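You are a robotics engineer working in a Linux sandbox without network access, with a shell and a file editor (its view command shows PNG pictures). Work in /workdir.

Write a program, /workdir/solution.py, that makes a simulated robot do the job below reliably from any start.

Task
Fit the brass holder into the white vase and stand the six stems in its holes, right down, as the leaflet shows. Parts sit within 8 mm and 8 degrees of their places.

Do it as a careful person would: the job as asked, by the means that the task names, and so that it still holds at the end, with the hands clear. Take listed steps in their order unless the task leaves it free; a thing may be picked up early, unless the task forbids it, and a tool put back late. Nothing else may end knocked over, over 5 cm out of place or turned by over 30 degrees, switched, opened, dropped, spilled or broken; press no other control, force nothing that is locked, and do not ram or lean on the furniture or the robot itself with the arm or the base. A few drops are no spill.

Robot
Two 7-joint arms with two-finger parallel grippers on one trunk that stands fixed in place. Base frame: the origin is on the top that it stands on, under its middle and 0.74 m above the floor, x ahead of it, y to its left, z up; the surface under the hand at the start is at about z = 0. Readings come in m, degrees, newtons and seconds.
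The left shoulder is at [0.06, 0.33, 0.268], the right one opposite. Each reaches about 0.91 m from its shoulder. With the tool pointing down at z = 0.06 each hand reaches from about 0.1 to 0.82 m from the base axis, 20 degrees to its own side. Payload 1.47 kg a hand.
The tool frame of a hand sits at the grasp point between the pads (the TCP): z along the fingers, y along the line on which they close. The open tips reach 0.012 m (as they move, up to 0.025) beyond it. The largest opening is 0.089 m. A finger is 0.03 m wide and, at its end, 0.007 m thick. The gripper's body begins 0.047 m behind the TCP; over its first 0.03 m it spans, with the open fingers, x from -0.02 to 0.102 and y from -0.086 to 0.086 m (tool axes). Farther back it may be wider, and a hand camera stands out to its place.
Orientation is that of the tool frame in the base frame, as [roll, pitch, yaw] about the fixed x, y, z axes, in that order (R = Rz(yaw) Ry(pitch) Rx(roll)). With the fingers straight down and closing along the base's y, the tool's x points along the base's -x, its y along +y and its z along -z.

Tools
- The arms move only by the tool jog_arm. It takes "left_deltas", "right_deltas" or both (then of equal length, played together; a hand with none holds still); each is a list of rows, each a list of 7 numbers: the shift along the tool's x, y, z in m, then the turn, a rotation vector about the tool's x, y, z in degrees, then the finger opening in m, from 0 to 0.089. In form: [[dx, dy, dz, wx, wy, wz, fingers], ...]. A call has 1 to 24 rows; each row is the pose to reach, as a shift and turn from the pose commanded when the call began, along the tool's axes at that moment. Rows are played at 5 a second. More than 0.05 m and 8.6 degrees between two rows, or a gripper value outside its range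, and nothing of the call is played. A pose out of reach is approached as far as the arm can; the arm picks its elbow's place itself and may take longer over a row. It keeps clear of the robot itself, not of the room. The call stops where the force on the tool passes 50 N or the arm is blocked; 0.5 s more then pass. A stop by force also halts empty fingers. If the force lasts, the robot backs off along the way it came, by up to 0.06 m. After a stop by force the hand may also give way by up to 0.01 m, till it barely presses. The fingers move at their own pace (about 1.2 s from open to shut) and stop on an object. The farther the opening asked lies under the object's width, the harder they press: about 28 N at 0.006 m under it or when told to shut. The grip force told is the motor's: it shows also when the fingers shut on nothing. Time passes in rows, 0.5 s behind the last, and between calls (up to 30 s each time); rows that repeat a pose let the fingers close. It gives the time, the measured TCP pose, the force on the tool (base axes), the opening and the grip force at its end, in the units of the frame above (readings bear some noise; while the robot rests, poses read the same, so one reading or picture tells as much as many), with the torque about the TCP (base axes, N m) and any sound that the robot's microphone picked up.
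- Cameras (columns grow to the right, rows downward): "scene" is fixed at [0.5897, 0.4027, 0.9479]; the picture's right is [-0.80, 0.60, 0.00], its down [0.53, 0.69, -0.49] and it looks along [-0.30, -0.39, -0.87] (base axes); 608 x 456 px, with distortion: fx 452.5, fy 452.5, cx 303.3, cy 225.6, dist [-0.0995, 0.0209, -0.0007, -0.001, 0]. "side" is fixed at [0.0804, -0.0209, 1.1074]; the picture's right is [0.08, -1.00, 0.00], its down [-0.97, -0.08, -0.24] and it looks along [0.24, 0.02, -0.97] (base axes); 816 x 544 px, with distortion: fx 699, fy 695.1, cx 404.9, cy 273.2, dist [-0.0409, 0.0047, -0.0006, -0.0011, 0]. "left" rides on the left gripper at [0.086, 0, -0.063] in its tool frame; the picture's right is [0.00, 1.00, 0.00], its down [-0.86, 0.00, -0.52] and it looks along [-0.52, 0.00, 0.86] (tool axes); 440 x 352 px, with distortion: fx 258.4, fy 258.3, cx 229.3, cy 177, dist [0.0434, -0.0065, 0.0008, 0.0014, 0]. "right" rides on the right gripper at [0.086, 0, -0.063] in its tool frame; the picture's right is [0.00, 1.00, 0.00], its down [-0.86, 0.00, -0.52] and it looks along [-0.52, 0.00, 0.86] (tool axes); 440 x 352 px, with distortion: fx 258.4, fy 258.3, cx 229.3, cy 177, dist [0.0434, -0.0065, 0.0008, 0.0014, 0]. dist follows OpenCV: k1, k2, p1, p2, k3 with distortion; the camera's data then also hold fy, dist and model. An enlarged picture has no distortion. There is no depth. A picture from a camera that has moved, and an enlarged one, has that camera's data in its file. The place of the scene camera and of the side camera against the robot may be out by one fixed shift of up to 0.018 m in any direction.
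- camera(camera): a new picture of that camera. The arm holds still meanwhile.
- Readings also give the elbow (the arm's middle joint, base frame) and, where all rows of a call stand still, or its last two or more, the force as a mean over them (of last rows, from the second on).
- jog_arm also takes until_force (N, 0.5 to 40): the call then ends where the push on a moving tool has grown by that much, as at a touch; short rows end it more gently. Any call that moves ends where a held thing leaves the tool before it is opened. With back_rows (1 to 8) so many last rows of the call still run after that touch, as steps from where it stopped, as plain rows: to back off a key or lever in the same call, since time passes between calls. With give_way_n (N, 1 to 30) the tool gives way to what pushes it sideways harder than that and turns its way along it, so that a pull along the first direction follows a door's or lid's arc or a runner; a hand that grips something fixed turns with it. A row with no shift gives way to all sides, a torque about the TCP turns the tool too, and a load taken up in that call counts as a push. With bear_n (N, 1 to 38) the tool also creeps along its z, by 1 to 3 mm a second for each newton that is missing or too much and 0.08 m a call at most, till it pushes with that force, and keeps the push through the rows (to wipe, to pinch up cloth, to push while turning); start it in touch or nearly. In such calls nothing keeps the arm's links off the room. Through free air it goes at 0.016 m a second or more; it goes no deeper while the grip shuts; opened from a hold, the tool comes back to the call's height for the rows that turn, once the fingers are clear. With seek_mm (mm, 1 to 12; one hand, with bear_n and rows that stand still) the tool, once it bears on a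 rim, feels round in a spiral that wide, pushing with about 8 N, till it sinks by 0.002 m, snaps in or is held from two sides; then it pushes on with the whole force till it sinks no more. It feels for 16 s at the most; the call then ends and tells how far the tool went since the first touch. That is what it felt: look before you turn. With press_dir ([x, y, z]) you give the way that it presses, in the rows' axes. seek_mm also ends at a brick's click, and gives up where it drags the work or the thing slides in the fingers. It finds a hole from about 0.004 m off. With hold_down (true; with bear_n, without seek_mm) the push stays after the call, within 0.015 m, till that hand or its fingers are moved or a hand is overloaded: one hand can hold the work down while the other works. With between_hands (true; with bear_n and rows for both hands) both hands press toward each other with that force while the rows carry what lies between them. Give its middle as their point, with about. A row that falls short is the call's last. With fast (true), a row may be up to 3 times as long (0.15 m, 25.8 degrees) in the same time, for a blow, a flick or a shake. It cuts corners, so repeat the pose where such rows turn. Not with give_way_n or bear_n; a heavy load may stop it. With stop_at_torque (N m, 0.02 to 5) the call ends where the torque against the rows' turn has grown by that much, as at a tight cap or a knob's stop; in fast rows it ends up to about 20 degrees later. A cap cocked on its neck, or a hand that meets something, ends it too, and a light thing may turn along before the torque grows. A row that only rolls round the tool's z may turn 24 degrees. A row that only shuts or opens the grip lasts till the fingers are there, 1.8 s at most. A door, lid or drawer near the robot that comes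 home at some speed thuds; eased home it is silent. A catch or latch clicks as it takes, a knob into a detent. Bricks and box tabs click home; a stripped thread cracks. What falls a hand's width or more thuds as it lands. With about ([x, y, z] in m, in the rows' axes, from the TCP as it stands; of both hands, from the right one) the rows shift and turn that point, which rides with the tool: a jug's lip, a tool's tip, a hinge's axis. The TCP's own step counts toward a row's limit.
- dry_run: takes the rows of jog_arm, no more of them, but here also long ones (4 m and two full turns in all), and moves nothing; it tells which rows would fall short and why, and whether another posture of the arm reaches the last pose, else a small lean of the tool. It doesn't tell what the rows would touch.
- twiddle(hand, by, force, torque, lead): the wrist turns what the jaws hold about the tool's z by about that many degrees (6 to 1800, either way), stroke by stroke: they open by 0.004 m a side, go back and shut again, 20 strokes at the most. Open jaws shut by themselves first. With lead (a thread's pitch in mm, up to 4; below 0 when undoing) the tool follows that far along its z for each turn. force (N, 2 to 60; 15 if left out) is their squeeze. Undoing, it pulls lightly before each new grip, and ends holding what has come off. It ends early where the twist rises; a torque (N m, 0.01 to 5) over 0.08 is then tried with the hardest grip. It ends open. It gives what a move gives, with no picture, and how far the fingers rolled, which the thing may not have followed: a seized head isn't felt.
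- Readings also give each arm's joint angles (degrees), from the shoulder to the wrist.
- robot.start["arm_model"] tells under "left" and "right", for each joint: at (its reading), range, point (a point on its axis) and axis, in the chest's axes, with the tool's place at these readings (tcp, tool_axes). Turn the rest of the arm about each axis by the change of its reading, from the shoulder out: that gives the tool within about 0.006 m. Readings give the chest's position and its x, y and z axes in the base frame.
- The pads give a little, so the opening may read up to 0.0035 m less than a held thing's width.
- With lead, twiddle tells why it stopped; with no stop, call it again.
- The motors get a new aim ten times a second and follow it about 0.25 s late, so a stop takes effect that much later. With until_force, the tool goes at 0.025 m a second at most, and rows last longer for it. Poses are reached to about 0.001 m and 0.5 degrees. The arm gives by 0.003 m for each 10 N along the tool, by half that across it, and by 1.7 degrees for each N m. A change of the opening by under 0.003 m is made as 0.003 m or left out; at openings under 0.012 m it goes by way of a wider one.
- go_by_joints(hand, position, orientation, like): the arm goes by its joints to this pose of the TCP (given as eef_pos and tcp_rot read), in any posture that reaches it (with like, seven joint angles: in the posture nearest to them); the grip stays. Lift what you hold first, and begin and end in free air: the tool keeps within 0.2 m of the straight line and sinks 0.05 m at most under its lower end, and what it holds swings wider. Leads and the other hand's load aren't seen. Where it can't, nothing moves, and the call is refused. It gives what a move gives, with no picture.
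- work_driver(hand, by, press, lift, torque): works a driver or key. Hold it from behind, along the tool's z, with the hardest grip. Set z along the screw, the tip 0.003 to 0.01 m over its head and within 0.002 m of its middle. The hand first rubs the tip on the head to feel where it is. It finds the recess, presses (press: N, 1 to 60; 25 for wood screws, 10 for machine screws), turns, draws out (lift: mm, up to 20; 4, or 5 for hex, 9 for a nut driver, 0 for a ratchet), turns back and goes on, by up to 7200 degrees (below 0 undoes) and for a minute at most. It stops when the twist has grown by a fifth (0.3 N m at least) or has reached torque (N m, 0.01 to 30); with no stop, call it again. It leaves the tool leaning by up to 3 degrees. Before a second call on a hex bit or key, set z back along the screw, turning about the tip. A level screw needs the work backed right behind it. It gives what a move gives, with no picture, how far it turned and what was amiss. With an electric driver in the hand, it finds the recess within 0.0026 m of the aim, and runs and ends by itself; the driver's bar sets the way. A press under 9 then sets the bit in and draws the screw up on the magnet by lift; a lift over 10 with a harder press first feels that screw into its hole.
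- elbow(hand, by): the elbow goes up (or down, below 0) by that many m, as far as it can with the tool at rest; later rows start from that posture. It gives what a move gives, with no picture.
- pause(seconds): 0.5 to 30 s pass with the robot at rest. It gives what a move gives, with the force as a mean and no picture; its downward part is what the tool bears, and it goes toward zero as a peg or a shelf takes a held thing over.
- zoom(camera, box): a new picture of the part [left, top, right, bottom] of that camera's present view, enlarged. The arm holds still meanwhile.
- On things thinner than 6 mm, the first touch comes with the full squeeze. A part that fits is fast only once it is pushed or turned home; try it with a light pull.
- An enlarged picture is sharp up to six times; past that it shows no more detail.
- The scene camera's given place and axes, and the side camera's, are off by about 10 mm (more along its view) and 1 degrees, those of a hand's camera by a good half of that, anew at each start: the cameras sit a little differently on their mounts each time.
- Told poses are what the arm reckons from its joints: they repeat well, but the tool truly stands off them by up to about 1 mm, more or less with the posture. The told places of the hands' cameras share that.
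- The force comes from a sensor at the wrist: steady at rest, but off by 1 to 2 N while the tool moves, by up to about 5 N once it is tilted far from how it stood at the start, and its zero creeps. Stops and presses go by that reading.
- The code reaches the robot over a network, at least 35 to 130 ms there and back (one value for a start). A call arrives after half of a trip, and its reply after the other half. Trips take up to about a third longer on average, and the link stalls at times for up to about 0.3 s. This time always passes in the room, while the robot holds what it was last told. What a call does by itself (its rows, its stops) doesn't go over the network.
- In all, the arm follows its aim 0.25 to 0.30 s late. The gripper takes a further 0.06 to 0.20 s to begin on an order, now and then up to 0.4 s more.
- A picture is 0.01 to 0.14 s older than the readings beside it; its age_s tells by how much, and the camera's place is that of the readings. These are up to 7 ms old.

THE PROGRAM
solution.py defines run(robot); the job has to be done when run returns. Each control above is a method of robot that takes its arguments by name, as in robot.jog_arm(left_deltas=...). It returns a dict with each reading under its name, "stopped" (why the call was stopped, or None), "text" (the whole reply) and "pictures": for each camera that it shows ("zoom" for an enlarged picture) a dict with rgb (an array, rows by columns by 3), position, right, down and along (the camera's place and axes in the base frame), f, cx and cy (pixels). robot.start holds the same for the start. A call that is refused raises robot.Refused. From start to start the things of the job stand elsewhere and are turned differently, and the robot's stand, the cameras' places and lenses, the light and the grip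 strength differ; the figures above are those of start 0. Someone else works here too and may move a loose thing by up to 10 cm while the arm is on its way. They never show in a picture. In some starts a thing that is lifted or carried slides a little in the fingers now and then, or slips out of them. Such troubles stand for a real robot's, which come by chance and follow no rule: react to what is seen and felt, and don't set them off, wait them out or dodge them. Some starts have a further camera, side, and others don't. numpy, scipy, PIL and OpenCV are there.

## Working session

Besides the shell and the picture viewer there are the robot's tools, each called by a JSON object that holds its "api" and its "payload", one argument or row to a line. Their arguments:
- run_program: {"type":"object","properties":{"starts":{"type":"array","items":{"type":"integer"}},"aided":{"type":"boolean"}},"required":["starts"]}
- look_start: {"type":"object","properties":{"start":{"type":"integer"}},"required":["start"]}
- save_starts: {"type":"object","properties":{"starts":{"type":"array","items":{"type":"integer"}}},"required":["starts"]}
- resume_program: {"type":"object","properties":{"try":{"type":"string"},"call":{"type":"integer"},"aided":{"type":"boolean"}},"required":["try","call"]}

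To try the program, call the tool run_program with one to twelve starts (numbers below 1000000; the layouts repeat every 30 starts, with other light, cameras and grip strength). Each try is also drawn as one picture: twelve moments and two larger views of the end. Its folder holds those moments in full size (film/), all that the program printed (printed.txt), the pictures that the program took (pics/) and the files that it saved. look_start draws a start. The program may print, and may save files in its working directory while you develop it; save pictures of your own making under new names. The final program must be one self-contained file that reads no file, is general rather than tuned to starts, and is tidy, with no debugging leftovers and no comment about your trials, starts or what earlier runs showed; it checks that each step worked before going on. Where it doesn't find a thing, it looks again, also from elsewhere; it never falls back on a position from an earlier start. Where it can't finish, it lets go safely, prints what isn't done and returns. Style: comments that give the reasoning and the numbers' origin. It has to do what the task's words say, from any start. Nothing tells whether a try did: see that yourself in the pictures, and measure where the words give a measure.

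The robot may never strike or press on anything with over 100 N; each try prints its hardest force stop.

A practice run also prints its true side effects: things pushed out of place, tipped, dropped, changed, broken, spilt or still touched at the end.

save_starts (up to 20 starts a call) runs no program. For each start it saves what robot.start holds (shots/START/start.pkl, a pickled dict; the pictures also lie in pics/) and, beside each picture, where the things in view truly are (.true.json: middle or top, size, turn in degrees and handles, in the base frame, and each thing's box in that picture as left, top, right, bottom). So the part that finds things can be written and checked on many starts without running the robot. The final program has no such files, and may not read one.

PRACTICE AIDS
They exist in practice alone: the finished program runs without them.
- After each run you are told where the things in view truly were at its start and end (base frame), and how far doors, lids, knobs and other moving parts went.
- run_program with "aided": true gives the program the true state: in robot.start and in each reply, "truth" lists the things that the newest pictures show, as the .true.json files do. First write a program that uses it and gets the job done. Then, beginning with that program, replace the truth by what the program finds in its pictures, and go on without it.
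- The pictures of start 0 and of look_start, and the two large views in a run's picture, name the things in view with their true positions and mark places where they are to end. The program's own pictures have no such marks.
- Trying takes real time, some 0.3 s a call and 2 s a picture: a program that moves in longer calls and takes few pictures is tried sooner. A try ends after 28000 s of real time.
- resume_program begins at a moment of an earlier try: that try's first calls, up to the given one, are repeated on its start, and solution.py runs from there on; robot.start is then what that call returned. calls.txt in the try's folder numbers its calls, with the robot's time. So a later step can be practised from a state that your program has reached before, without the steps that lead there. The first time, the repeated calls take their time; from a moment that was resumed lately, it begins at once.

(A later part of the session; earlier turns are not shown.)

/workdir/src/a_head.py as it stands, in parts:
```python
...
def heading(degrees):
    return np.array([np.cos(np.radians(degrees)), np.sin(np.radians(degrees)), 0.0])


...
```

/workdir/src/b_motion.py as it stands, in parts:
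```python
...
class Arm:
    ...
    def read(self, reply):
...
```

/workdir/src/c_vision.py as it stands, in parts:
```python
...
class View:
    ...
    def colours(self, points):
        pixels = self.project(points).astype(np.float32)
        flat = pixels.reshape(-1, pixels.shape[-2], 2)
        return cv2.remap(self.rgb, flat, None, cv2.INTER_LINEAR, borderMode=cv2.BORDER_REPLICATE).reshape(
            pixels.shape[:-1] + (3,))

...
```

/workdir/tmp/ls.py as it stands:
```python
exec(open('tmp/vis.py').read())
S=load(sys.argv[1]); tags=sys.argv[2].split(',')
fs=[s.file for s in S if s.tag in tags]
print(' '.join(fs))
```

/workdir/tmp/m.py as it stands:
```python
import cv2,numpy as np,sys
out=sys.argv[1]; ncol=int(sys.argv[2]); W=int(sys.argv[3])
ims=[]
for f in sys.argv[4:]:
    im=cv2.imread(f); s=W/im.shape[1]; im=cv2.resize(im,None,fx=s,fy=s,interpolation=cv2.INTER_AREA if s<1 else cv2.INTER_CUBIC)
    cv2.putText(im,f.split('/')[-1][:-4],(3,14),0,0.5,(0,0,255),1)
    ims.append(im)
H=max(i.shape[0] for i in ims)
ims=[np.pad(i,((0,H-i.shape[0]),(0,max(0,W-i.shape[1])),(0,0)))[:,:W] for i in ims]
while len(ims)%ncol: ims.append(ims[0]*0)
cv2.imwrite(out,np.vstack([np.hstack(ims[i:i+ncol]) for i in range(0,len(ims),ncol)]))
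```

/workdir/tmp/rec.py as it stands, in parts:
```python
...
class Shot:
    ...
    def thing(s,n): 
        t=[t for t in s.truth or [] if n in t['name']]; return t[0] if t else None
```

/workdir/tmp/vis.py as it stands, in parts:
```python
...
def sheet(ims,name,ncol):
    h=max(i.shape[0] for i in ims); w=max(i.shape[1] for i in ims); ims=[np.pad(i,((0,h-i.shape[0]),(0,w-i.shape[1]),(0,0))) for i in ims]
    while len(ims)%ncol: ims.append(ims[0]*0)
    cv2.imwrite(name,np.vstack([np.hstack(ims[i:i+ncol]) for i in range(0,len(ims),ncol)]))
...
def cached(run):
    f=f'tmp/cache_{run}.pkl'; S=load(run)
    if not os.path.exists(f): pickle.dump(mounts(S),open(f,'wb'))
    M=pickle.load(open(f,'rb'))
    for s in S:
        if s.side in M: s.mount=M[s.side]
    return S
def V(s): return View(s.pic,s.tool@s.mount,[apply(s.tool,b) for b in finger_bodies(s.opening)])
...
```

{"api": "run_program", "payload": {
  "starts": [300,301,302,303,304,305,306,307,308,309],
  "aided": true
}}

```text
start 300: the program ran to its end; ended at 74 s after 58 calls; force stops 0; side effects: none; picture: runs/022_start300/film.png
truly, at the start (base frame, m): white vase middle [0.432, -0.086, 0.043], turned 66.0 degrees; brass stem holder middle [0.31, -0.479, 0.032], turned 71.0 degrees; yellow drumstick flower middle [0.274, 0.37, 0.036], turned -84.0 degrees; long eucalyptus sprig middle [0.313, 0.309, 0.036], turned -84.0 degrees; short eucalyptus sprig middle [0.289, 0.226, 0.036], turned -84.0 degrees; yellow drumstick flower middle [0.297, 0.161, 0.036], turned -84.0 degrees; long eucalyptus sprig middle [0.354, -0.264, 0.036], turned -90.0 degrees; short eucalyptus sprig middle [0.322, -0.349, 0.036], turned -90.0 degrees; vase parts board middle [0.317,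 0.274, 0.02], turned -84.0 degrees; vase leaflet middle [0.636, 0.029, 0.133], turned -86.0 degrees; vase fittings board middle [0.355, -0.364, 0.02], turned -90.0 degrees
truly, at the end (base frame, m): white vase middle [0.432, -0.086, 0.043], turned 66.0 degrees; brass stem holder middle [0.337, -0.509, 0.031], turned 47.0 degrees; yellow drumstick flower middle [0.274, 0.37, 0.036], turned -84.0 degrees; long eucalyptus sprig middle [0.313, 0.309, 0.036], turned -84.0 degrees; short eucalyptus sprig middle [0.289, 0.226, 0.036], turned -84.0 degrees; yellow drumstick flower middle [0.297, 0.161, 0.036], turned -84.0 degrees; long eucalyptus sprig middle [0.354, -0.264, 0.036], turned -90.0 degrees; short eucalyptus sprig middle [0.322, -0.349, 0.036], turned -90.0 degrees; vase fittings board middle [0.355, -0.364, 0.02], turned -90.0 degrees

start 301: the program ran to its end; ended at 747 s after 332 calls; force stops 0; side effects: none; picture: runs/022_start301/film.png
truly, at the start (base frame, m): white vase middle [0.437, -0.191, 0.043], turned -1.0 degrees; brass stem holder middle [0.333, -0.547, 0.032], turned 30.0 degrees; yellow drumstick flower middle [0.283, 0.337, 0.036], turned -77.0 degrees; long eucalyptus sprig middle [0.329, 0.28, 0.036], turned -77.0 degrees; short eucalyptus sprig middle [0.315, 0.195, 0.036], turned -77.0 degrees; yellow drumstick flower middle [0.33, 0.132, 0.036], turned -77.0 degrees; long eucalyptus sprig middle [0.358, -0.319, 0.036], turned -97.0 degrees; short eucalyptus sprig middle [0.315, -0.399, 0.036], turned -97.0 degrees; vase parts board middle [0.337, 0.246, 0.02], turned -77.0 degrees; vase leaflet middle [0.644, -0.127, 0.133], turned -90.0 degrees; vase fittings board middle [0.346, -0.418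, 0.02], turned -97.0 degrees
truly, at the end (base frame, m): white vase middle [0.437, -0.191, 0.043], turned -1.0 degrees; brass stem holder middle [0.424, -0.712, 0.023], turned 20.0 degrees; yellow drumstick flower middle [0.283, 0.337, 0.036], turned -77.0 degrees; long eucalyptus sprig middle [0.329, 0.28, 0.036], turned -77.0 degrees; short eucalyptus sprig middle [0.315, 0.195, 0.036], turned -77.0 degrees; yellow drumstick flower middle [0.33, 0.132, 0.036], turned -77.0 degrees; long eucalyptus sprig middle [0.358, -0.319, 0.036], turned -97.0 degrees; short eucalyptus sprig middle [0.315, -0.399, 0.036], turned -97.0 degrees; vase fittings board middle [0.346, -0.418, 0.02], turned -97.0 degrees
Trouble: what the right hand held has slipped out.
Trouble: what the right hand held has slipped out.
Trouble: the holder or the vase was not found.
Trouble: the holder or the vase was not found.
Trouble: the holder or the vase was not found.
Trouble: the holder or the vase was not found.
Trouble: the holder or the vase was not found.
Trouble: the holder or the vase was not found.

start 302: the program ran to its end; ended at 805 s after 369 calls; force stops 0; side effects: none; picture: runs/022_start302/film.png
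truly, at the start (base frame, m): white vase middle [0.425, -0.174, 0.043], turned 172.0 degrees; brass stem holder middle [0.305, -0.555, 0.031], turned 130.0 degrees; yellow drumstick flower middle [0.288, 0.278, 0.036], turned -80.0 degrees; long eucalyptus sprig middle [0.331, 0.22, 0.036], turned -80.0 degrees; short eucalyptus sprig middle [0.313, 0.135, 0.036], turned -80.0 degrees; yellow drumstick flower middle [0.325, 0.071, 0.036], turned -80.0 degrees; long eucalyptus sprig middle [0.347, -0.314, 0.036], turned -91.0 degrees; short eucalyptus sprig middle [0.313, -0.398, 0.036], turned -91.0 degrees; vase leaflet middle [0.645, -0.139, 0.133], turned -90.0 degrees; vase parts board middle [0.337, 0.185, 0.02], turned -80.0 degrees; vase fittings board middle [0.345, -0.414, 0.02], turned -91.0 degrees
truly, at the end (base frame, m): white vase middle [0.425, -0.174, 0.043], turned 172.0 degrees; brass stem holder middle [0.253, -0.626, 0.023], turned 135.0 degrees; yellow drumstick flower middle [0.288, 0.278, 0.036], turned -80.0 degrees; long eucalyptus sprig middle [0.331, 0.22, 0.036], turned -80.0 degrees; short eucalyptus sprig middle [0.313, 0.135, 0.036], turned -80.0 degrees; yellow drumstick flower middle [0.325, 0.071, 0.036], turned -80.0 degrees; long eucalyptus sprig middle [0.347, -0.314, 0.036], turned -91.0 degrees; short eucalyptus sprig middle [0.313, -0.398, 0.036], turned -91.0 degrees; vase fittings board middle [0.345, -0.414, 0.02], turned -91.0 degrees
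Trouble: the holder is not between the fingers.
Trouble: the holder is not where it was.
Trouble: the holder is not where it was.
Trouble: the holder is not where it was.
Trouble: the holder is not where it was.
Trouble: the holder is not where it was.
Trouble: the holder is not where it was.
Trouble: the holder is not where it was.

start 303: the program ran to its end; ended at 102 s after 68 calls; force stops 0; side effects: none; picture: runs/022_start303/film.png
truly, at the start (base frame, m): white vase middle [0.375, -0.073, 0.043], turned -41.0 degrees; brass stem holder middle [0.346, -0.469, 0.032], turned 151.0 degrees; yellow drumstick flower middle [0.281, 0.344, 0.036], turned -85.0 degrees; long eucalyptus sprig middle [0.319, 0.282, 0.036], turned -85.0 degrees; short eucalyptus sprig middle [0.293, 0.199, 0.036], turned -85.0 degrees; yellow drumstick flower middle [0.299, 0.134, 0.036], turned -85.0 degrees; long eucalyptus sprig middle [0.345, -0.292, 0.036], turned -100.0 degrees; short eucalyptus sprig middle [0.298, -0.37, 0.036], turned -100.0 degrees; vase parts board middle [0.322, 0.247, 0.02], turned -85.0 degrees; vase leaflet middle [0.634, -0.105, 0.133], turned -94.0 degrees; vase fittings board middle [0.328, -0.391, 0.02], turned -100.0 degrees
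truly, at the end (base frame, m): white vase middle [0.375, -0.073, 0.043], turned -41.0 degrees; brass stem holder middle [0.328, -0.467, 0.032], turned 157.0 degrees; yellow drumstick flower middle [0.281, 0.344, 0.036], turned -85.0 degrees; long eucalyptus sprig middle [0.319, 0.282, 0.036], turned -85.0 degrees; short eucalyptus sprig middle [0.293, 0.199, 0.036], turned -85.0 degrees; yellow drumstick flower middle [0.299, 0.134, 0.036], turned -85.0 degrees; long eucalyptus sprig middle [0.347, -0.278, 0.036], turned -99.0 degrees; short eucalyptus sprig middle [0.302, -0.357, 0.036], turned -99.0 degrees; vase fittings board middle [0.332, -0.377, 0.02], turned -99.0 degrees; vase leaflet middle [0.634, -0.105, 0.133], turned -94.0 degrees

start 304: the program ran to its end; ended at 132 s after 90 calls; force stops 0; side effects: none; picture: runs/022_start304/film.png
truly, at the start (base frame, m): white vase middle [0.349, -0.07, 0.043], turned 128.0 degrees; brass stem holder middle [0.322, -0.521, 0.032], turned 13.0 degrees; yellow drumstick flower middle [0.296, 0.328, 0.036], turned -87.0 degrees; long eucalyptus sprig middle [0.331, 0.265, 0.036], turned -87.0 degrees; short eucalyptus sprig middle [0.303, 0.184, 0.036], turned -87.0 degrees; yellow drumstick flower middle [0.307, 0.119, 0.036], turned -87.0 degrees; long eucalyptus sprig middle [0.319, -0.336, 0.036], turned -77.0 degrees; short eucalyptus sprig middle [0.307, -0.427, 0.036], turned -77.0 degrees; vase leaflet middle [0.631, -0.061, 0.133], turned -90.0 degrees; vase parts board middle [0.333, 0.23, 0.02], turned -87.0 degrees; vase fittings board middle [0.343, -0.434, 0.02], turned -77.0 degrees
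truly, at the end (base frame, m): white vase middle [0.349, -0.07, 0.043], turned 128.0 degrees; brass stem holder middle [0.407, -0.529, 0.032], turned 39.0 degrees; yellow drumstick flower middle [0.296, 0.328, 0.036], turned -87.0 degrees; long eucalyptus sprig middle [0.331, 0.265, 0.036], turned -87.0 degrees; short eucalyptus sprig middle [0.303, 0.184, 0.036], turned -87.0 degrees; yellow drumstick flower middle [0.307, 0.119, 0.036], turned -87.0 degrees; long eucalyptus sprig middle [0.319, -0.336, 0.036], turned -77.0 degrees; short eucalyptus sprig middle [0.307, -0.427, 0.036], turned -77.0 degrees; vase fittings board middle [0.343, -0.434, 0.02], turned -77.0 degrees
Trouble: the holder is not between the fingers.

start 305: the program ran to its end; ended at 79 s after 64 calls; force stops 0; side effects: none; picture: runs/022_start305/film.png
truly, at the start (base frame, m): white vase middle [0.326, -0.085, 0.043], turned 165.0 degrees; brass stem holder middle [0.317, -0.489, 0.032], turned -22.0 degrees; yellow drumstick flower middle [0.288, 0.353, 0.036], turned -88.0 degrees; long eucalyptus sprig middle [0.322, 0.289, 0.036], turned -88.0 degrees; short eucalyptus sprig middle [0.292, 0.208, 0.036], turned -88.0 degrees; yellow drumstick flower middle [0.294, 0.143, 0.036], turned -88.0 degrees; long eucalyptus sprig middle [0.34, -0.28, 0.036], turned -87.0 degrees; short eucalyptus sprig middle [0.312, -0.366, 0.036], turned -87.0 degrees; vase leaflet middle [0.596, 0.008, 0.133], turned -90.0 degrees; vase parts board middle [0.324, 0.254, 0.02], turned -88.0 degrees; vase fittings board middle [0.346, -0.38, 0.02], turned -87.0 degrees
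truly, at the end (base frame, m): white vase middle [0.326, -0.085, 0.043], turned 165.0 degrees; brass stem holder middle [0.311, -0.494, 0.032], turned 5.0 degrees; yellow drumstick flower middle [0.288, 0.353, 0.036], turned -88.0 degrees; long eucalyptus sprig middle [0.322, 0.289, 0.036], turned -88.0 degrees; short eucalyptus sprig middle [0.292, 0.208, 0.036], turned -88.0 degrees; yellow drumstick flower middle [0.294, 0.143, 0.036], turned -88.0 degrees; long eucalyptus sprig middle [0.34, -0.28, 0.036], turned -87.0 degrees; short eucalyptus sprig middle [0.312, -0.366, 0.036], turned -87.0 degrees; vase fittings board middle [0.346, -0.38, 0.02], turned -87.0 degrees

start 306: the program ran to its end; ended at 353 s after 242 calls; force stops 0; side effects: none; picture: runs/022_start306/film.png
truly, at the start (base frame, m): white vase middle [0.356, -0.166, 0.043], turned -28.0 degrees; brass stem holder middle [0.302, -0.532, 0.032], turned 154.0 degrees; yellow drumstick flower middle [0.347, 0.343, 0.036], turned -92.0 degrees; long eucalyptus sprig middle [0.377, 0.277, 0.036], turned -92.0 degrees; short eucalyptus sprig middle [0.342, 0.198, 0.036], turned -92.0 degrees; yellow drumstick flower middle [0.34, 0.133, 0.036], turned -92.0 degrees; long eucalyptus sprig middle [0.331, -0.326, 0.036], turned -84.0 degrees; short eucalyptus sprig middle [0.308, -0.414, 0.036], turned -84.0 degrees; vase leaflet middle [0.631, -0.168, 0.133], turned -93.0 degrees; vase fittings board middle [0.342, -0.425, 0.02], turned -84.0 degrees; vase parts board middle [0.376, 0.242, 0.02], turned -92.0 degrees
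truly, at the end (base frame, m): white vase middle [0.356, -0.166, 0.043], turned -28.0 degrees; brass stem holder middle [0.356, -0.167, 0.076], turned 152.0 degrees; yellow drumstick flower middle [0.302, -0.137, 0.156], turned 164.0 degrees; long eucalyptus sprig middle [0.332, -0.151, 0.193], turned 167.0 degrees; short eucalyptus sprig middle [0.271, -0.121, 0.147], turned 141.0 degrees; yellow drumstick flower middle [0.41, -0.195, 0.156], turned 137.0 degrees; long eucalyptus sprig middle [0.382, -0.176, 0.193], turned -5.0 degrees; short eucalyptus sprig middle [0.441, -0.211, 0.147], turned -38.0 degrees; vase fittings board middle [0.342, -0.425, 0.02], turned -84.0 degrees
Trouble: what the right hand held has slipped out.
Trouble: the long stem did not stay in its hole.

start 307: the program ran to its end; ended at 77 s after 59 calls; force stops 0; side effects: none; picture: runs/022_start307/film.png
truly, at the start (base frame, m): white vase middle [0.312, -0.105, 0.043], turned 86.0 degrees; brass stem holder middle [0.298, -0.526, 0.032], turned -115.0 degrees; yellow drumstick flower middle [0.286, 0.34, 0.036], turned -78.0 degrees; long eucalyptus sprig middle [0.331, 0.284, 0.036], turned -78.0 degrees; short eucalyptus sprig middle [0.316, 0.199, 0.036], turned -78.0 degrees; yellow drumstick flower middle [0.33, 0.135, 0.036], turned -78.0 degrees; long eucalyptus sprig middle [0.366, -0.317, 0.036], turned -106.0 degrees; short eucalyptus sprig middle [0.311, -0.39, 0.036], turned -106.0 degrees; vase parts board middle [0.339, 0.25, 0.02], turned -78.0 degrees; vase leaflet middle [0.651, -0.104, 0.133], turned -90.0 degrees
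truly, at the end (base frame, m): white vase middle [0.312, -0.105, 0.043], turned 86.0 degrees; brass stem holder middle [0.285, -0.526, 0.032], turned -126.0 degrees; yellow drumstick flower middle [0.286, 0.34, 0.036], turned -78.0 degrees; long eucalyptus sprig middle [0.331, 0.284, 0.036], turned -78.0 degrees; short eucalyptus sprig middle [0.316, 0.199, 0.036], turned -78.0 degrees; yellow drumstick flower middle [0.33, 0.135, 0.036], turned -78.0 degrees; long eucalyptus sprig middle [0.366, -0.317, 0.036], turned -106.0 degrees; short eucalyptus sprig middle [0.311, -0.39, 0.036], turned -106.0 degrees; vase fittings board middle [0.338, -0.414, 0.02], turned -106.0 degrees

start 308: the program ran to its end; ended at 95 s after 67 calls; force stops 0; side effects: none; picture: runs/022_start308/film.png
truly, at the start (base frame, m): white vase middle [0.429, -0.111, 0.043], turned -161.0 degrees; brass stem holder middle [0.321, -0.478, 0.032], turned 9.0 degrees; yellow drumstick flower middle [0.254, 0.269, 0.036], turned -80.0 degrees; long eucalyptus sprig middle [0.298, 0.211, 0.036], turned -80.0 degrees; short eucalyptus sprig middle [0.28, 0.126, 0.036], turned -80.0 degrees; yellow drumstick flower middle [0.292, 0.062, 0.036], turned -80.0 degrees; long eucalyptus sprig middle [0.333, -0.294, 0.036], turned -81.0 degrees; short eucalyptus sprig middle [0.314, -0.383, 0.036], turned -81.0 degrees; vase leaflet middle [0.646, -0.148, 0.133], turned -88.0 degrees; vase parts board middle [0.304, 0.176, 0.02], turned -80.0 degrees; vase fittings board middle [0.349, -0.393, 0.02], turned -81.0 degrees
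truly, at the end (base frame, m): white vase middle [0.429, -0.111, 0.043], turned -161.0 degrees; brass stem holder middle [0.329, -0.516, 0.032], turned 15.0 degrees; yellow drumstick flower middle [0.254, 0.269, 0.036], turned -80.0 degrees; long eucalyptus sprig middle [0.298, 0.211, 0.036], turned -80.0 degrees; short eucalyptus sprig middle [0.28, 0.126, 0.036], turned -80.0 degrees; yellow drumstick flower middle [0.292, 0.062, 0.036], turned -80.0 degrees; long eucalyptus sprig middle [0.333, -0.294, 0.036], turned -81.0 degrees; short eucalyptus sprig middle [0.314, -0.383, 0.036], turned -81.0 degrees; vase fittings board middle [0.349, -0.393, 0.02], turned -81.0 degrees; vase leaflet middle [0.646, -0.148, 0.133], turned -88.0 degrees

start 309: the program ran to its end; ended at 78 s after 60 calls; force stops 0; side effects: none; picture: runs/022_start309/film.png
truly, at the start (base frame, m): white vase middle [0.449, -0.147, 0.043], turned 58.0 degrees; brass stem holder middle [0.353, -0.563, 0.03], turned -142.0 degrees; yellow drumstick flower middle [0.28, 0.286, 0.036], turned -91.0 degrees; long eucalyptus sprig middle [0.311, 0.22, 0.036], turned -91.0 degrees; short eucalyptus sprig middle [0.277, 0.141, 0.036], turned -91.0 degrees; yellow drumstick flower middle [0.276, 0.076, 0.036], turned -91.0 degrees; long eucalyptus sprig middle [0.317, -0.316, 0.036], turned -86.0 degrees; short eucalyptus sprig middle [0.29, -0.403, 0.036], turned -86.0 degrees; vase parts board middle [0.311, 0.185, 0.02], turned -91.0 degrees; vase leaflet middle [0.637, -0.063, 0.133], turned -91.0 degrees; vase fittings board middle [0.324, -0.416, 0.02], turned -86.0 degrees
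truly, at the end (base frame, m): white vase middle [0.449, -0.147, 0.043], turned 58.0 degrees; brass stem holder middle [0.375, -0.611, 0.023], turned -136.0 degrees; yellow drumstick flower middle [0.28, 0.286, 0.036], turned -91.0 degrees; long eucalyptus sprig middle [0.311, 0.22, 0.036], turned -91.0 degrees; short eucalyptus sprig middle [0.277, 0.141, 0.036], turned -91.0 degrees; yellow drumstick flower middle [0.276, 0.076, 0.036], turned -91.0 degrees; long eucalyptus sprig middle [0.317, -0.316, 0.036], turned -86.0 degrees; short eucalyptus sprig middle [0.29, -0.403, 0.036], turned -86.0 degrees; vase fittings board middle [0.324, -0.416, 0.02], turned -86.0 degrees
```

```bash
cd /workdir && export OMP_NUM_THREADS=1 OPENBLAS_NUM_THREADS=1; for s in 301 302; do grep -E "^(TROUBLE|SURVEY|HFIT|LAST|HELD)" runs/022_start$s/log.txt | cut -c1-72 | head -12; done; grep -B9 -A1 "did not stay" runs/022_start306/log.txt | cut -c1-150;  python tmp/m.py tmp/a.png 3 480 $(python tmp/ls.py 022_start301 survey | tr ' ' '\n' | tail -1) $(python tmp/ls.py 022_start302 survey | tr ' ' '\n' | sed -n '10p') $(python tmp/ls.py 022_start302 holder_look | tr ' ' '\n' | sed -n '3,4p') $(python tmp/ls.py 022_start306 hole_out | tr ' ' '\n' | sed -n '1,2p')
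```

```text
SURVEY [ 330.9 -546.2   59.9   -0.1    0.    30.4] [ 435.3 -191.6   85. 
HFIT 0.7704081632653061 [ 2.6 -1.5 -5.5  1.3 -0.1 -0.3]
LAST 0.96 [-1.2  0.2  0.2 -0.6  0.2 -0.1]
TROUBLE what the right hand held has slipped out
SURVEY [ 331.7 -547.1   58.3    0.7   -2.6   30.2] [ 434.6 -191.4   85. 
HFIT 0.8859060402684564 [ 2.4 -1.5 -3.9  1.1  2.6 -0. ]
LAST 0.97 [-0.7  0.6  0.1 -0.6  0.2  0. ]
TROUBLE what the right hand held has slipped out
SURVEY None [ 434.6 -191.6   85.    -0.     0.    -0.7] [('flower', arra
SURVEY None [ 435.1 -190.6   85.     0.     0.   179.1] [('flower', arra
SURVEY None [ 435.1 -190.6   85.     0.     0.   179.1] [('flower', arra
TROUBLE the holder or the vase was not found
SURVEY [ 303.7 -556.9   51.7    4.5   -2.7  130.2] [ 424.8 -174.2   85. 
HFIT 0.9409090909090909 [-2.  -1.3  2.9 -4.5 -1.2 -0.5]
LAST 0.12 [-0.9 -0.4 -1.5 -0.   0.1 -0.4]
TROUBLE the holder is not between the fingers
SURVEY None [ 424.9 -174.4   85.     0.     0.   171.5] [('flower', arra
SURVEY None [ 424.8 -173.9   85.     0.     0.   171.6] [('flower', arra
SURVEY None [ 424.8 -173.9   85.     0.     0.   171.6] [('flower', arra
HFIT 0.13636363636363635 [ 3.1  8.6 -1.4 -0.9  1.3 -0.4]
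TROUBLE the holder is not where it was
SURVEY None [ 424.8 -174.2   85.     0.     0.   171.4] [('flower', arra
SURVEY None [ 425.1 -173.3   85.     0.     0.   171.5] [('flower', arra
SURVEY None [ 425.1 -173.3   85.     0.     0.   171.5] [('flower', arra
HOLE 0.98 [ 0.   0.1 -0.2  0.2 -0.   0.1]
INHAND [0.27] [-0.  -0.4  0.  -0.4  0.  -0. ]
FOOT [-0.0005  0.8501]
right jog t 139.2 [ 0.3751 -0.1859  0.1982] err [-0.6  0.6 -0.4] f [-0.3, 0.6, -0.3] m [-0.01, -0.01, -0.04] op 0.0043 None
right jog t 142.5 [ 0.371  -0.1839  0.1539] err [ 0.6 -0.1  6.2] f [-0.3, 0.7, 0.9] m [0.01, 0.04, -0.01] op 0.0043 stopped in row 13 (right hand): th
DEPTH 2 [-0.6 -0.2 -0.8]
right jog t 143.8 [ 0.371  -0.1839  0.1538] err [ 0.   0.  -0.1] f [-0.1, 0.2, -0.1] m [-0.01, 0.0, -0.01] op 0.018 None
right jog t 145.0 [ 0.3647 -0.2308  0.1909] err [ 0.4 -0.1  0.1] f [0.0, 0.3, -0.1] m [-0.01, 0.01, 0.0] op 0.018 None
STANDS 2 0.06
TROUBLE the long stem did not stay in its hole
right swing t 147.5 [-45. -25.   0. 120.   0.  85.  52.] dq [ 1.  0. -1.  0. -0.  0.  0.] None
```

View /workdir/tmp/a.png

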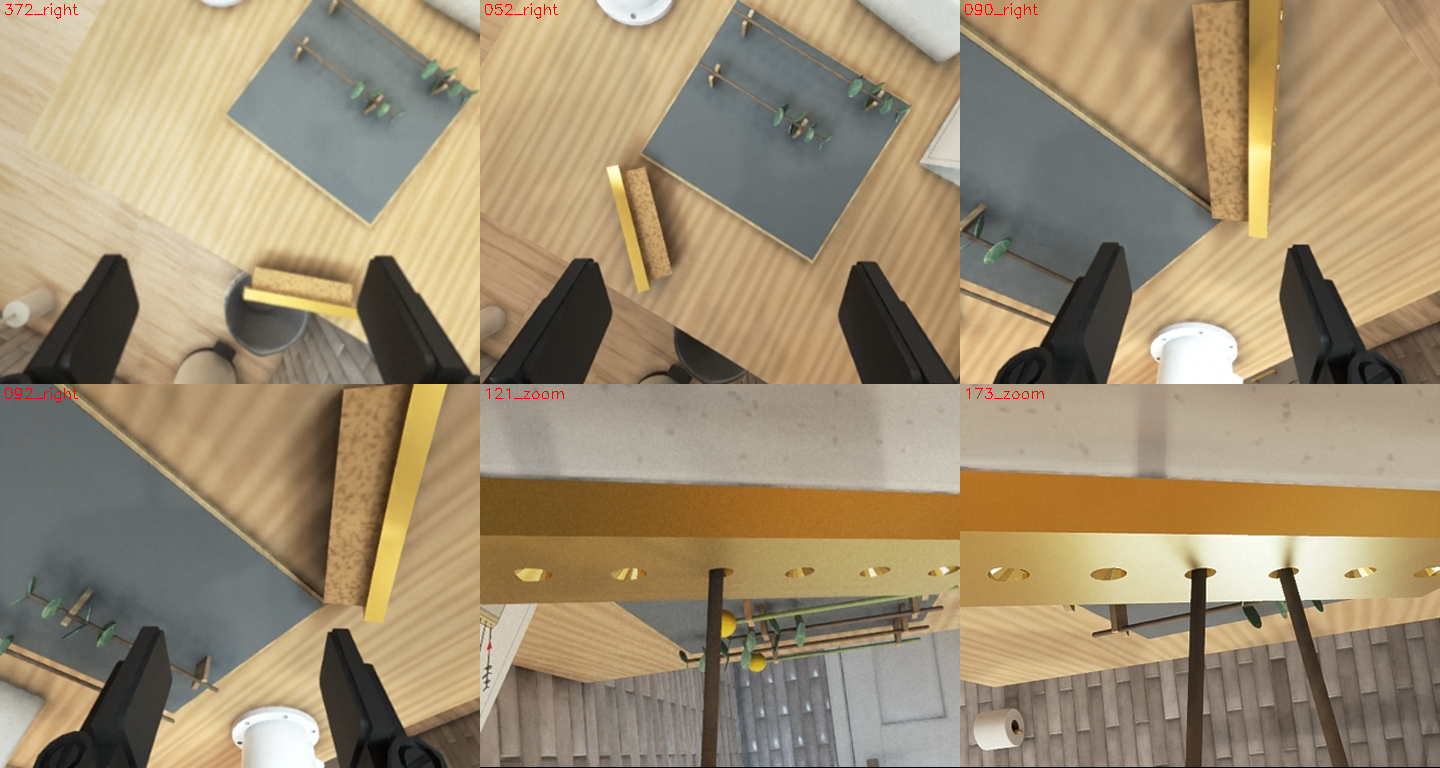

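```bash
cd /workdir && export OMP_NUM_THREADS=1 OPENBLAS_NUM_THREADS=1; cat > tmp/t36.py <<'E'
exec(open('tmp/vis.py').read())
# collect views of the tipped holder
D=[]
for run in ['022_start%d'%i for i in (300,301,302,303,304,305,307,308,309)]+['021_start147','021_start149']:
    S=cached(run); sv=[s for s in S if s.tag=='survey' and s.side=='right']
    tr=[s.thing('holder') for s in S if s.thing('holder')]
    t=tr[-1] if tr else {'021_start147':dict(centre=[0.359,-0.485,0.031],yaw=-70,tilt=77),'021_start149':dict(centre=[0.379,-0.511,0.032],yaw=168,tilt=77)}[run]
    sv=sv[-11:] if run[-3:] not in('301','302','147','149') else sv[-9:]
    print(run,t['centre'],t['yaw'],t['tilt'],len(sv))
    D.append((run,t,sv))
pickle.dump(D,open('tmp/side.pkl','wb'))
ims=[]
for run,t,sv in D:
    c=np.array(t['centre']); vs=sorted(sv,key=lambda s:np.linalg.norm((s.tool@s.mount)[:2,3]-c[:2]))
    for s in (vs[0],vs[2],vs[4]):
        v=V(s); u,w=np.meshgrid(np.linspace(-.11,.11,220),np.linspace(-.06,.06,120))
        P=c+(0,0,0.025)+u[...,None]*heading(t['yaw'])-w[...,None]*heading(t['yaw']+90)
        ims.append(v.colours(P)[...,::-1].astype(np.uint8))
sheet(ims,'tmp/a.png',6)
E
python tmp/t36.py
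```

```text
022_start300 [0.337, -0.509, 0.031] 47.0 80 11
022_start301 [0.424, -0.712, 0.023] 20.0 76 9
022_start302 [0.253, -0.626, 0.023] 135.0 76 9
022_start303 [0.328, -0.467, 0.032] 157.0 76 11
022_start304 [0.407, -0.529, 0.032] 39.0 76 11
022_start305 [0.311, -0.494, 0.032] 5.0 76 11
022_start307 [0.285, -0.526, 0.032] -126.0 76 11
022_start308 [0.329, -0.516, 0.032] 15.0 76 11
022_start309 [0.375, -0.611, 0.023] -136.0 76 11
021_start147 [0.359, -0.485, 0.031] -70 77 9
021_start149 [0.379, -0.511, 0.032] 168 77 9
```

View /workdir/tmp/a.png

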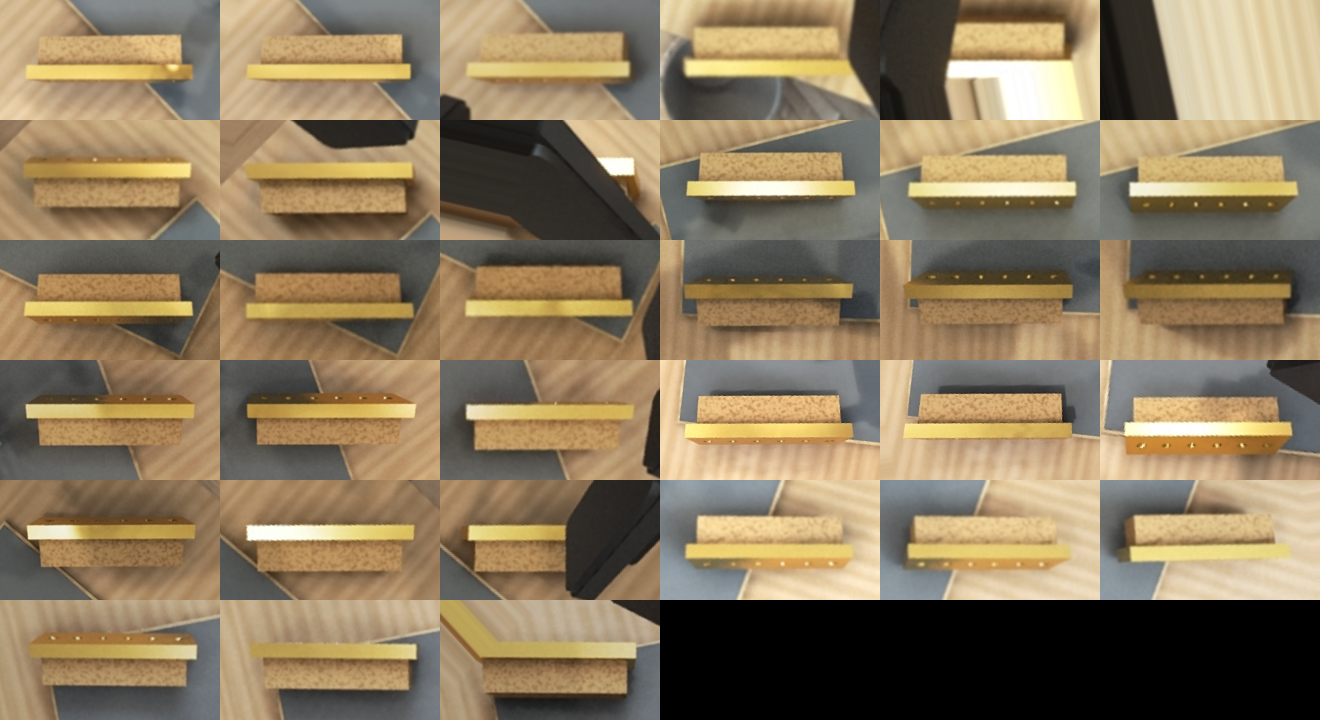

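```bash
cd /workdir && ls && cat build.sh && wc -l src/*.py && cat src/a_*.py
```

```text
__pycache__
build.sh
pics
runs
shots
solution.py
src
src_bak1
src_bak2
start0
tmp
#!/bin/bash
# build.sh dev [extra files] | final
cd /workdir
if [ "$1" = dev ]; then shift; cat src/a_head.py src/b_motion.py src/c_vision.py src/d_search.py src/dev.py src/e_job.py "$@" > solution.py
else python tmp/final.py; fi
python -m py_compile solution.py && wc -l solution.py
   99 src/a_head.py
  194 src/aided.py
  312 src/b_motion.py
   41 src/base.py
  246 src/c_vision.py
  142 src/d_search.py
   43 src/dev.py
  636 src/e_job.py
   16 src/hook_drop.py
   35 src/hook_side.py
   20 src/hook_vase.py
 1784 total
"""Fit the brass holder into the white vase, then stand the six stems in it in the leaflet's order.

Only the hands' cameras are used: they can be calibrated on the fingers, and up close they show a part
and its place in one picture. The parts' outlines are fitted to the pictures' edges, every contact is
made with a small force limit, and each step is checked by sight or touch. After any trouble the hand
sets down what it holds, and the job goes on from a new look at the table.

Poses are 4 x 4 matrices in the base frame. Lengths are in m, and the parts' sizes are as measured.
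"""
import collections
import itertools

import cv2
import numpy as np
from scipy import ndimage
from scipy.spatial.transform import Rotation

UP = np.array([0.0, 0.0, 1.0])
OPEN = 0.089


class Trouble(Exception):
    """A step did not work; the text says what was seen or felt."""


# ---------------------------------------------------------------- geometry

def unit(v):
    v = np.asarray(v, float)
    return v / np.linalg.norm(v, axis=-1, keepdims=True)


def turn(axis, degrees):
    return Rotation.from_rotvec(unit(axis) * degrees, degrees=True).as_matrix()


def heading(degrees):
    return np.array([np.cos(np.radians(degrees)), np.sin(np.radians(degrees)), 0.0])


def pose(position=(0, 0, 0), axes=np.eye(3)):
    T = np.eye(4)
    T[:3, :3], T[:3, 3] = axes, position
    return T


def frame(origin, z, x):
    """The pose with this z axis whose x axis comes nearest to `x`."""
    z = unit(z)
    y = unit(np.cross(z, x))
    return pose(origin, np.column_stack([np.cross(y, z), y, z]))


def spun(axis, degrees):
    return pose(axes=turn(axis, degrees))


def apply(T, points):
    return np.asarray(points, float) @ T[:3, :3].T + T[:3, 3]


def inverse(T):
    return pose(-T[:3, :3].T @ T[:3, 3], T[:3, :3].T)


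def shifted(T, by):
    return pose(T[:3, 3] + by, T[:3, :3])


def nudged(T, six):
    """T after a small shift and turn (m, radians) along its own axes."""
    return T @ pose(six[:3], Rotation.from_rotvec(six[3:]).as_matrix())


def distance(A, B):
    return np.linalg.norm(A[:3, 3] - B[:3, 3])


def angle_between(A, B):
    return np.degrees(Rotation.from_matrix(A[:3, :3].T @ B[:3, :3]).magnitude())


def between(A, B, share):
    w = Rotation.from_matrix(A[:3, :3].T @ B[:3, :3]).as_rotvec()
    return pose(A[:3, 3] + share * (B[:3, 3] - A[:3, 3]),
                A[:3, :3] @ Rotation.from_rotvec(share * w).as_matrix())


def beads(a, b, radius, count):
    """Balls (x, y, z, radius) along a line."""
    return np.c_[np.linspace(a, b, count), np.broadcast_to(radius, count)]


def carried(T, balls):
    """Balls after one pose, or after each of many."""
    centres = balls[:, :3] @ np.swapaxes(T[..., :3, :3], -1, -2) + T[..., None, :3, 3]
    return np.concatenate([centres, np.broadcast_to(balls[:, 3:], centres.shape[:-1] + (1,))], -1)
```

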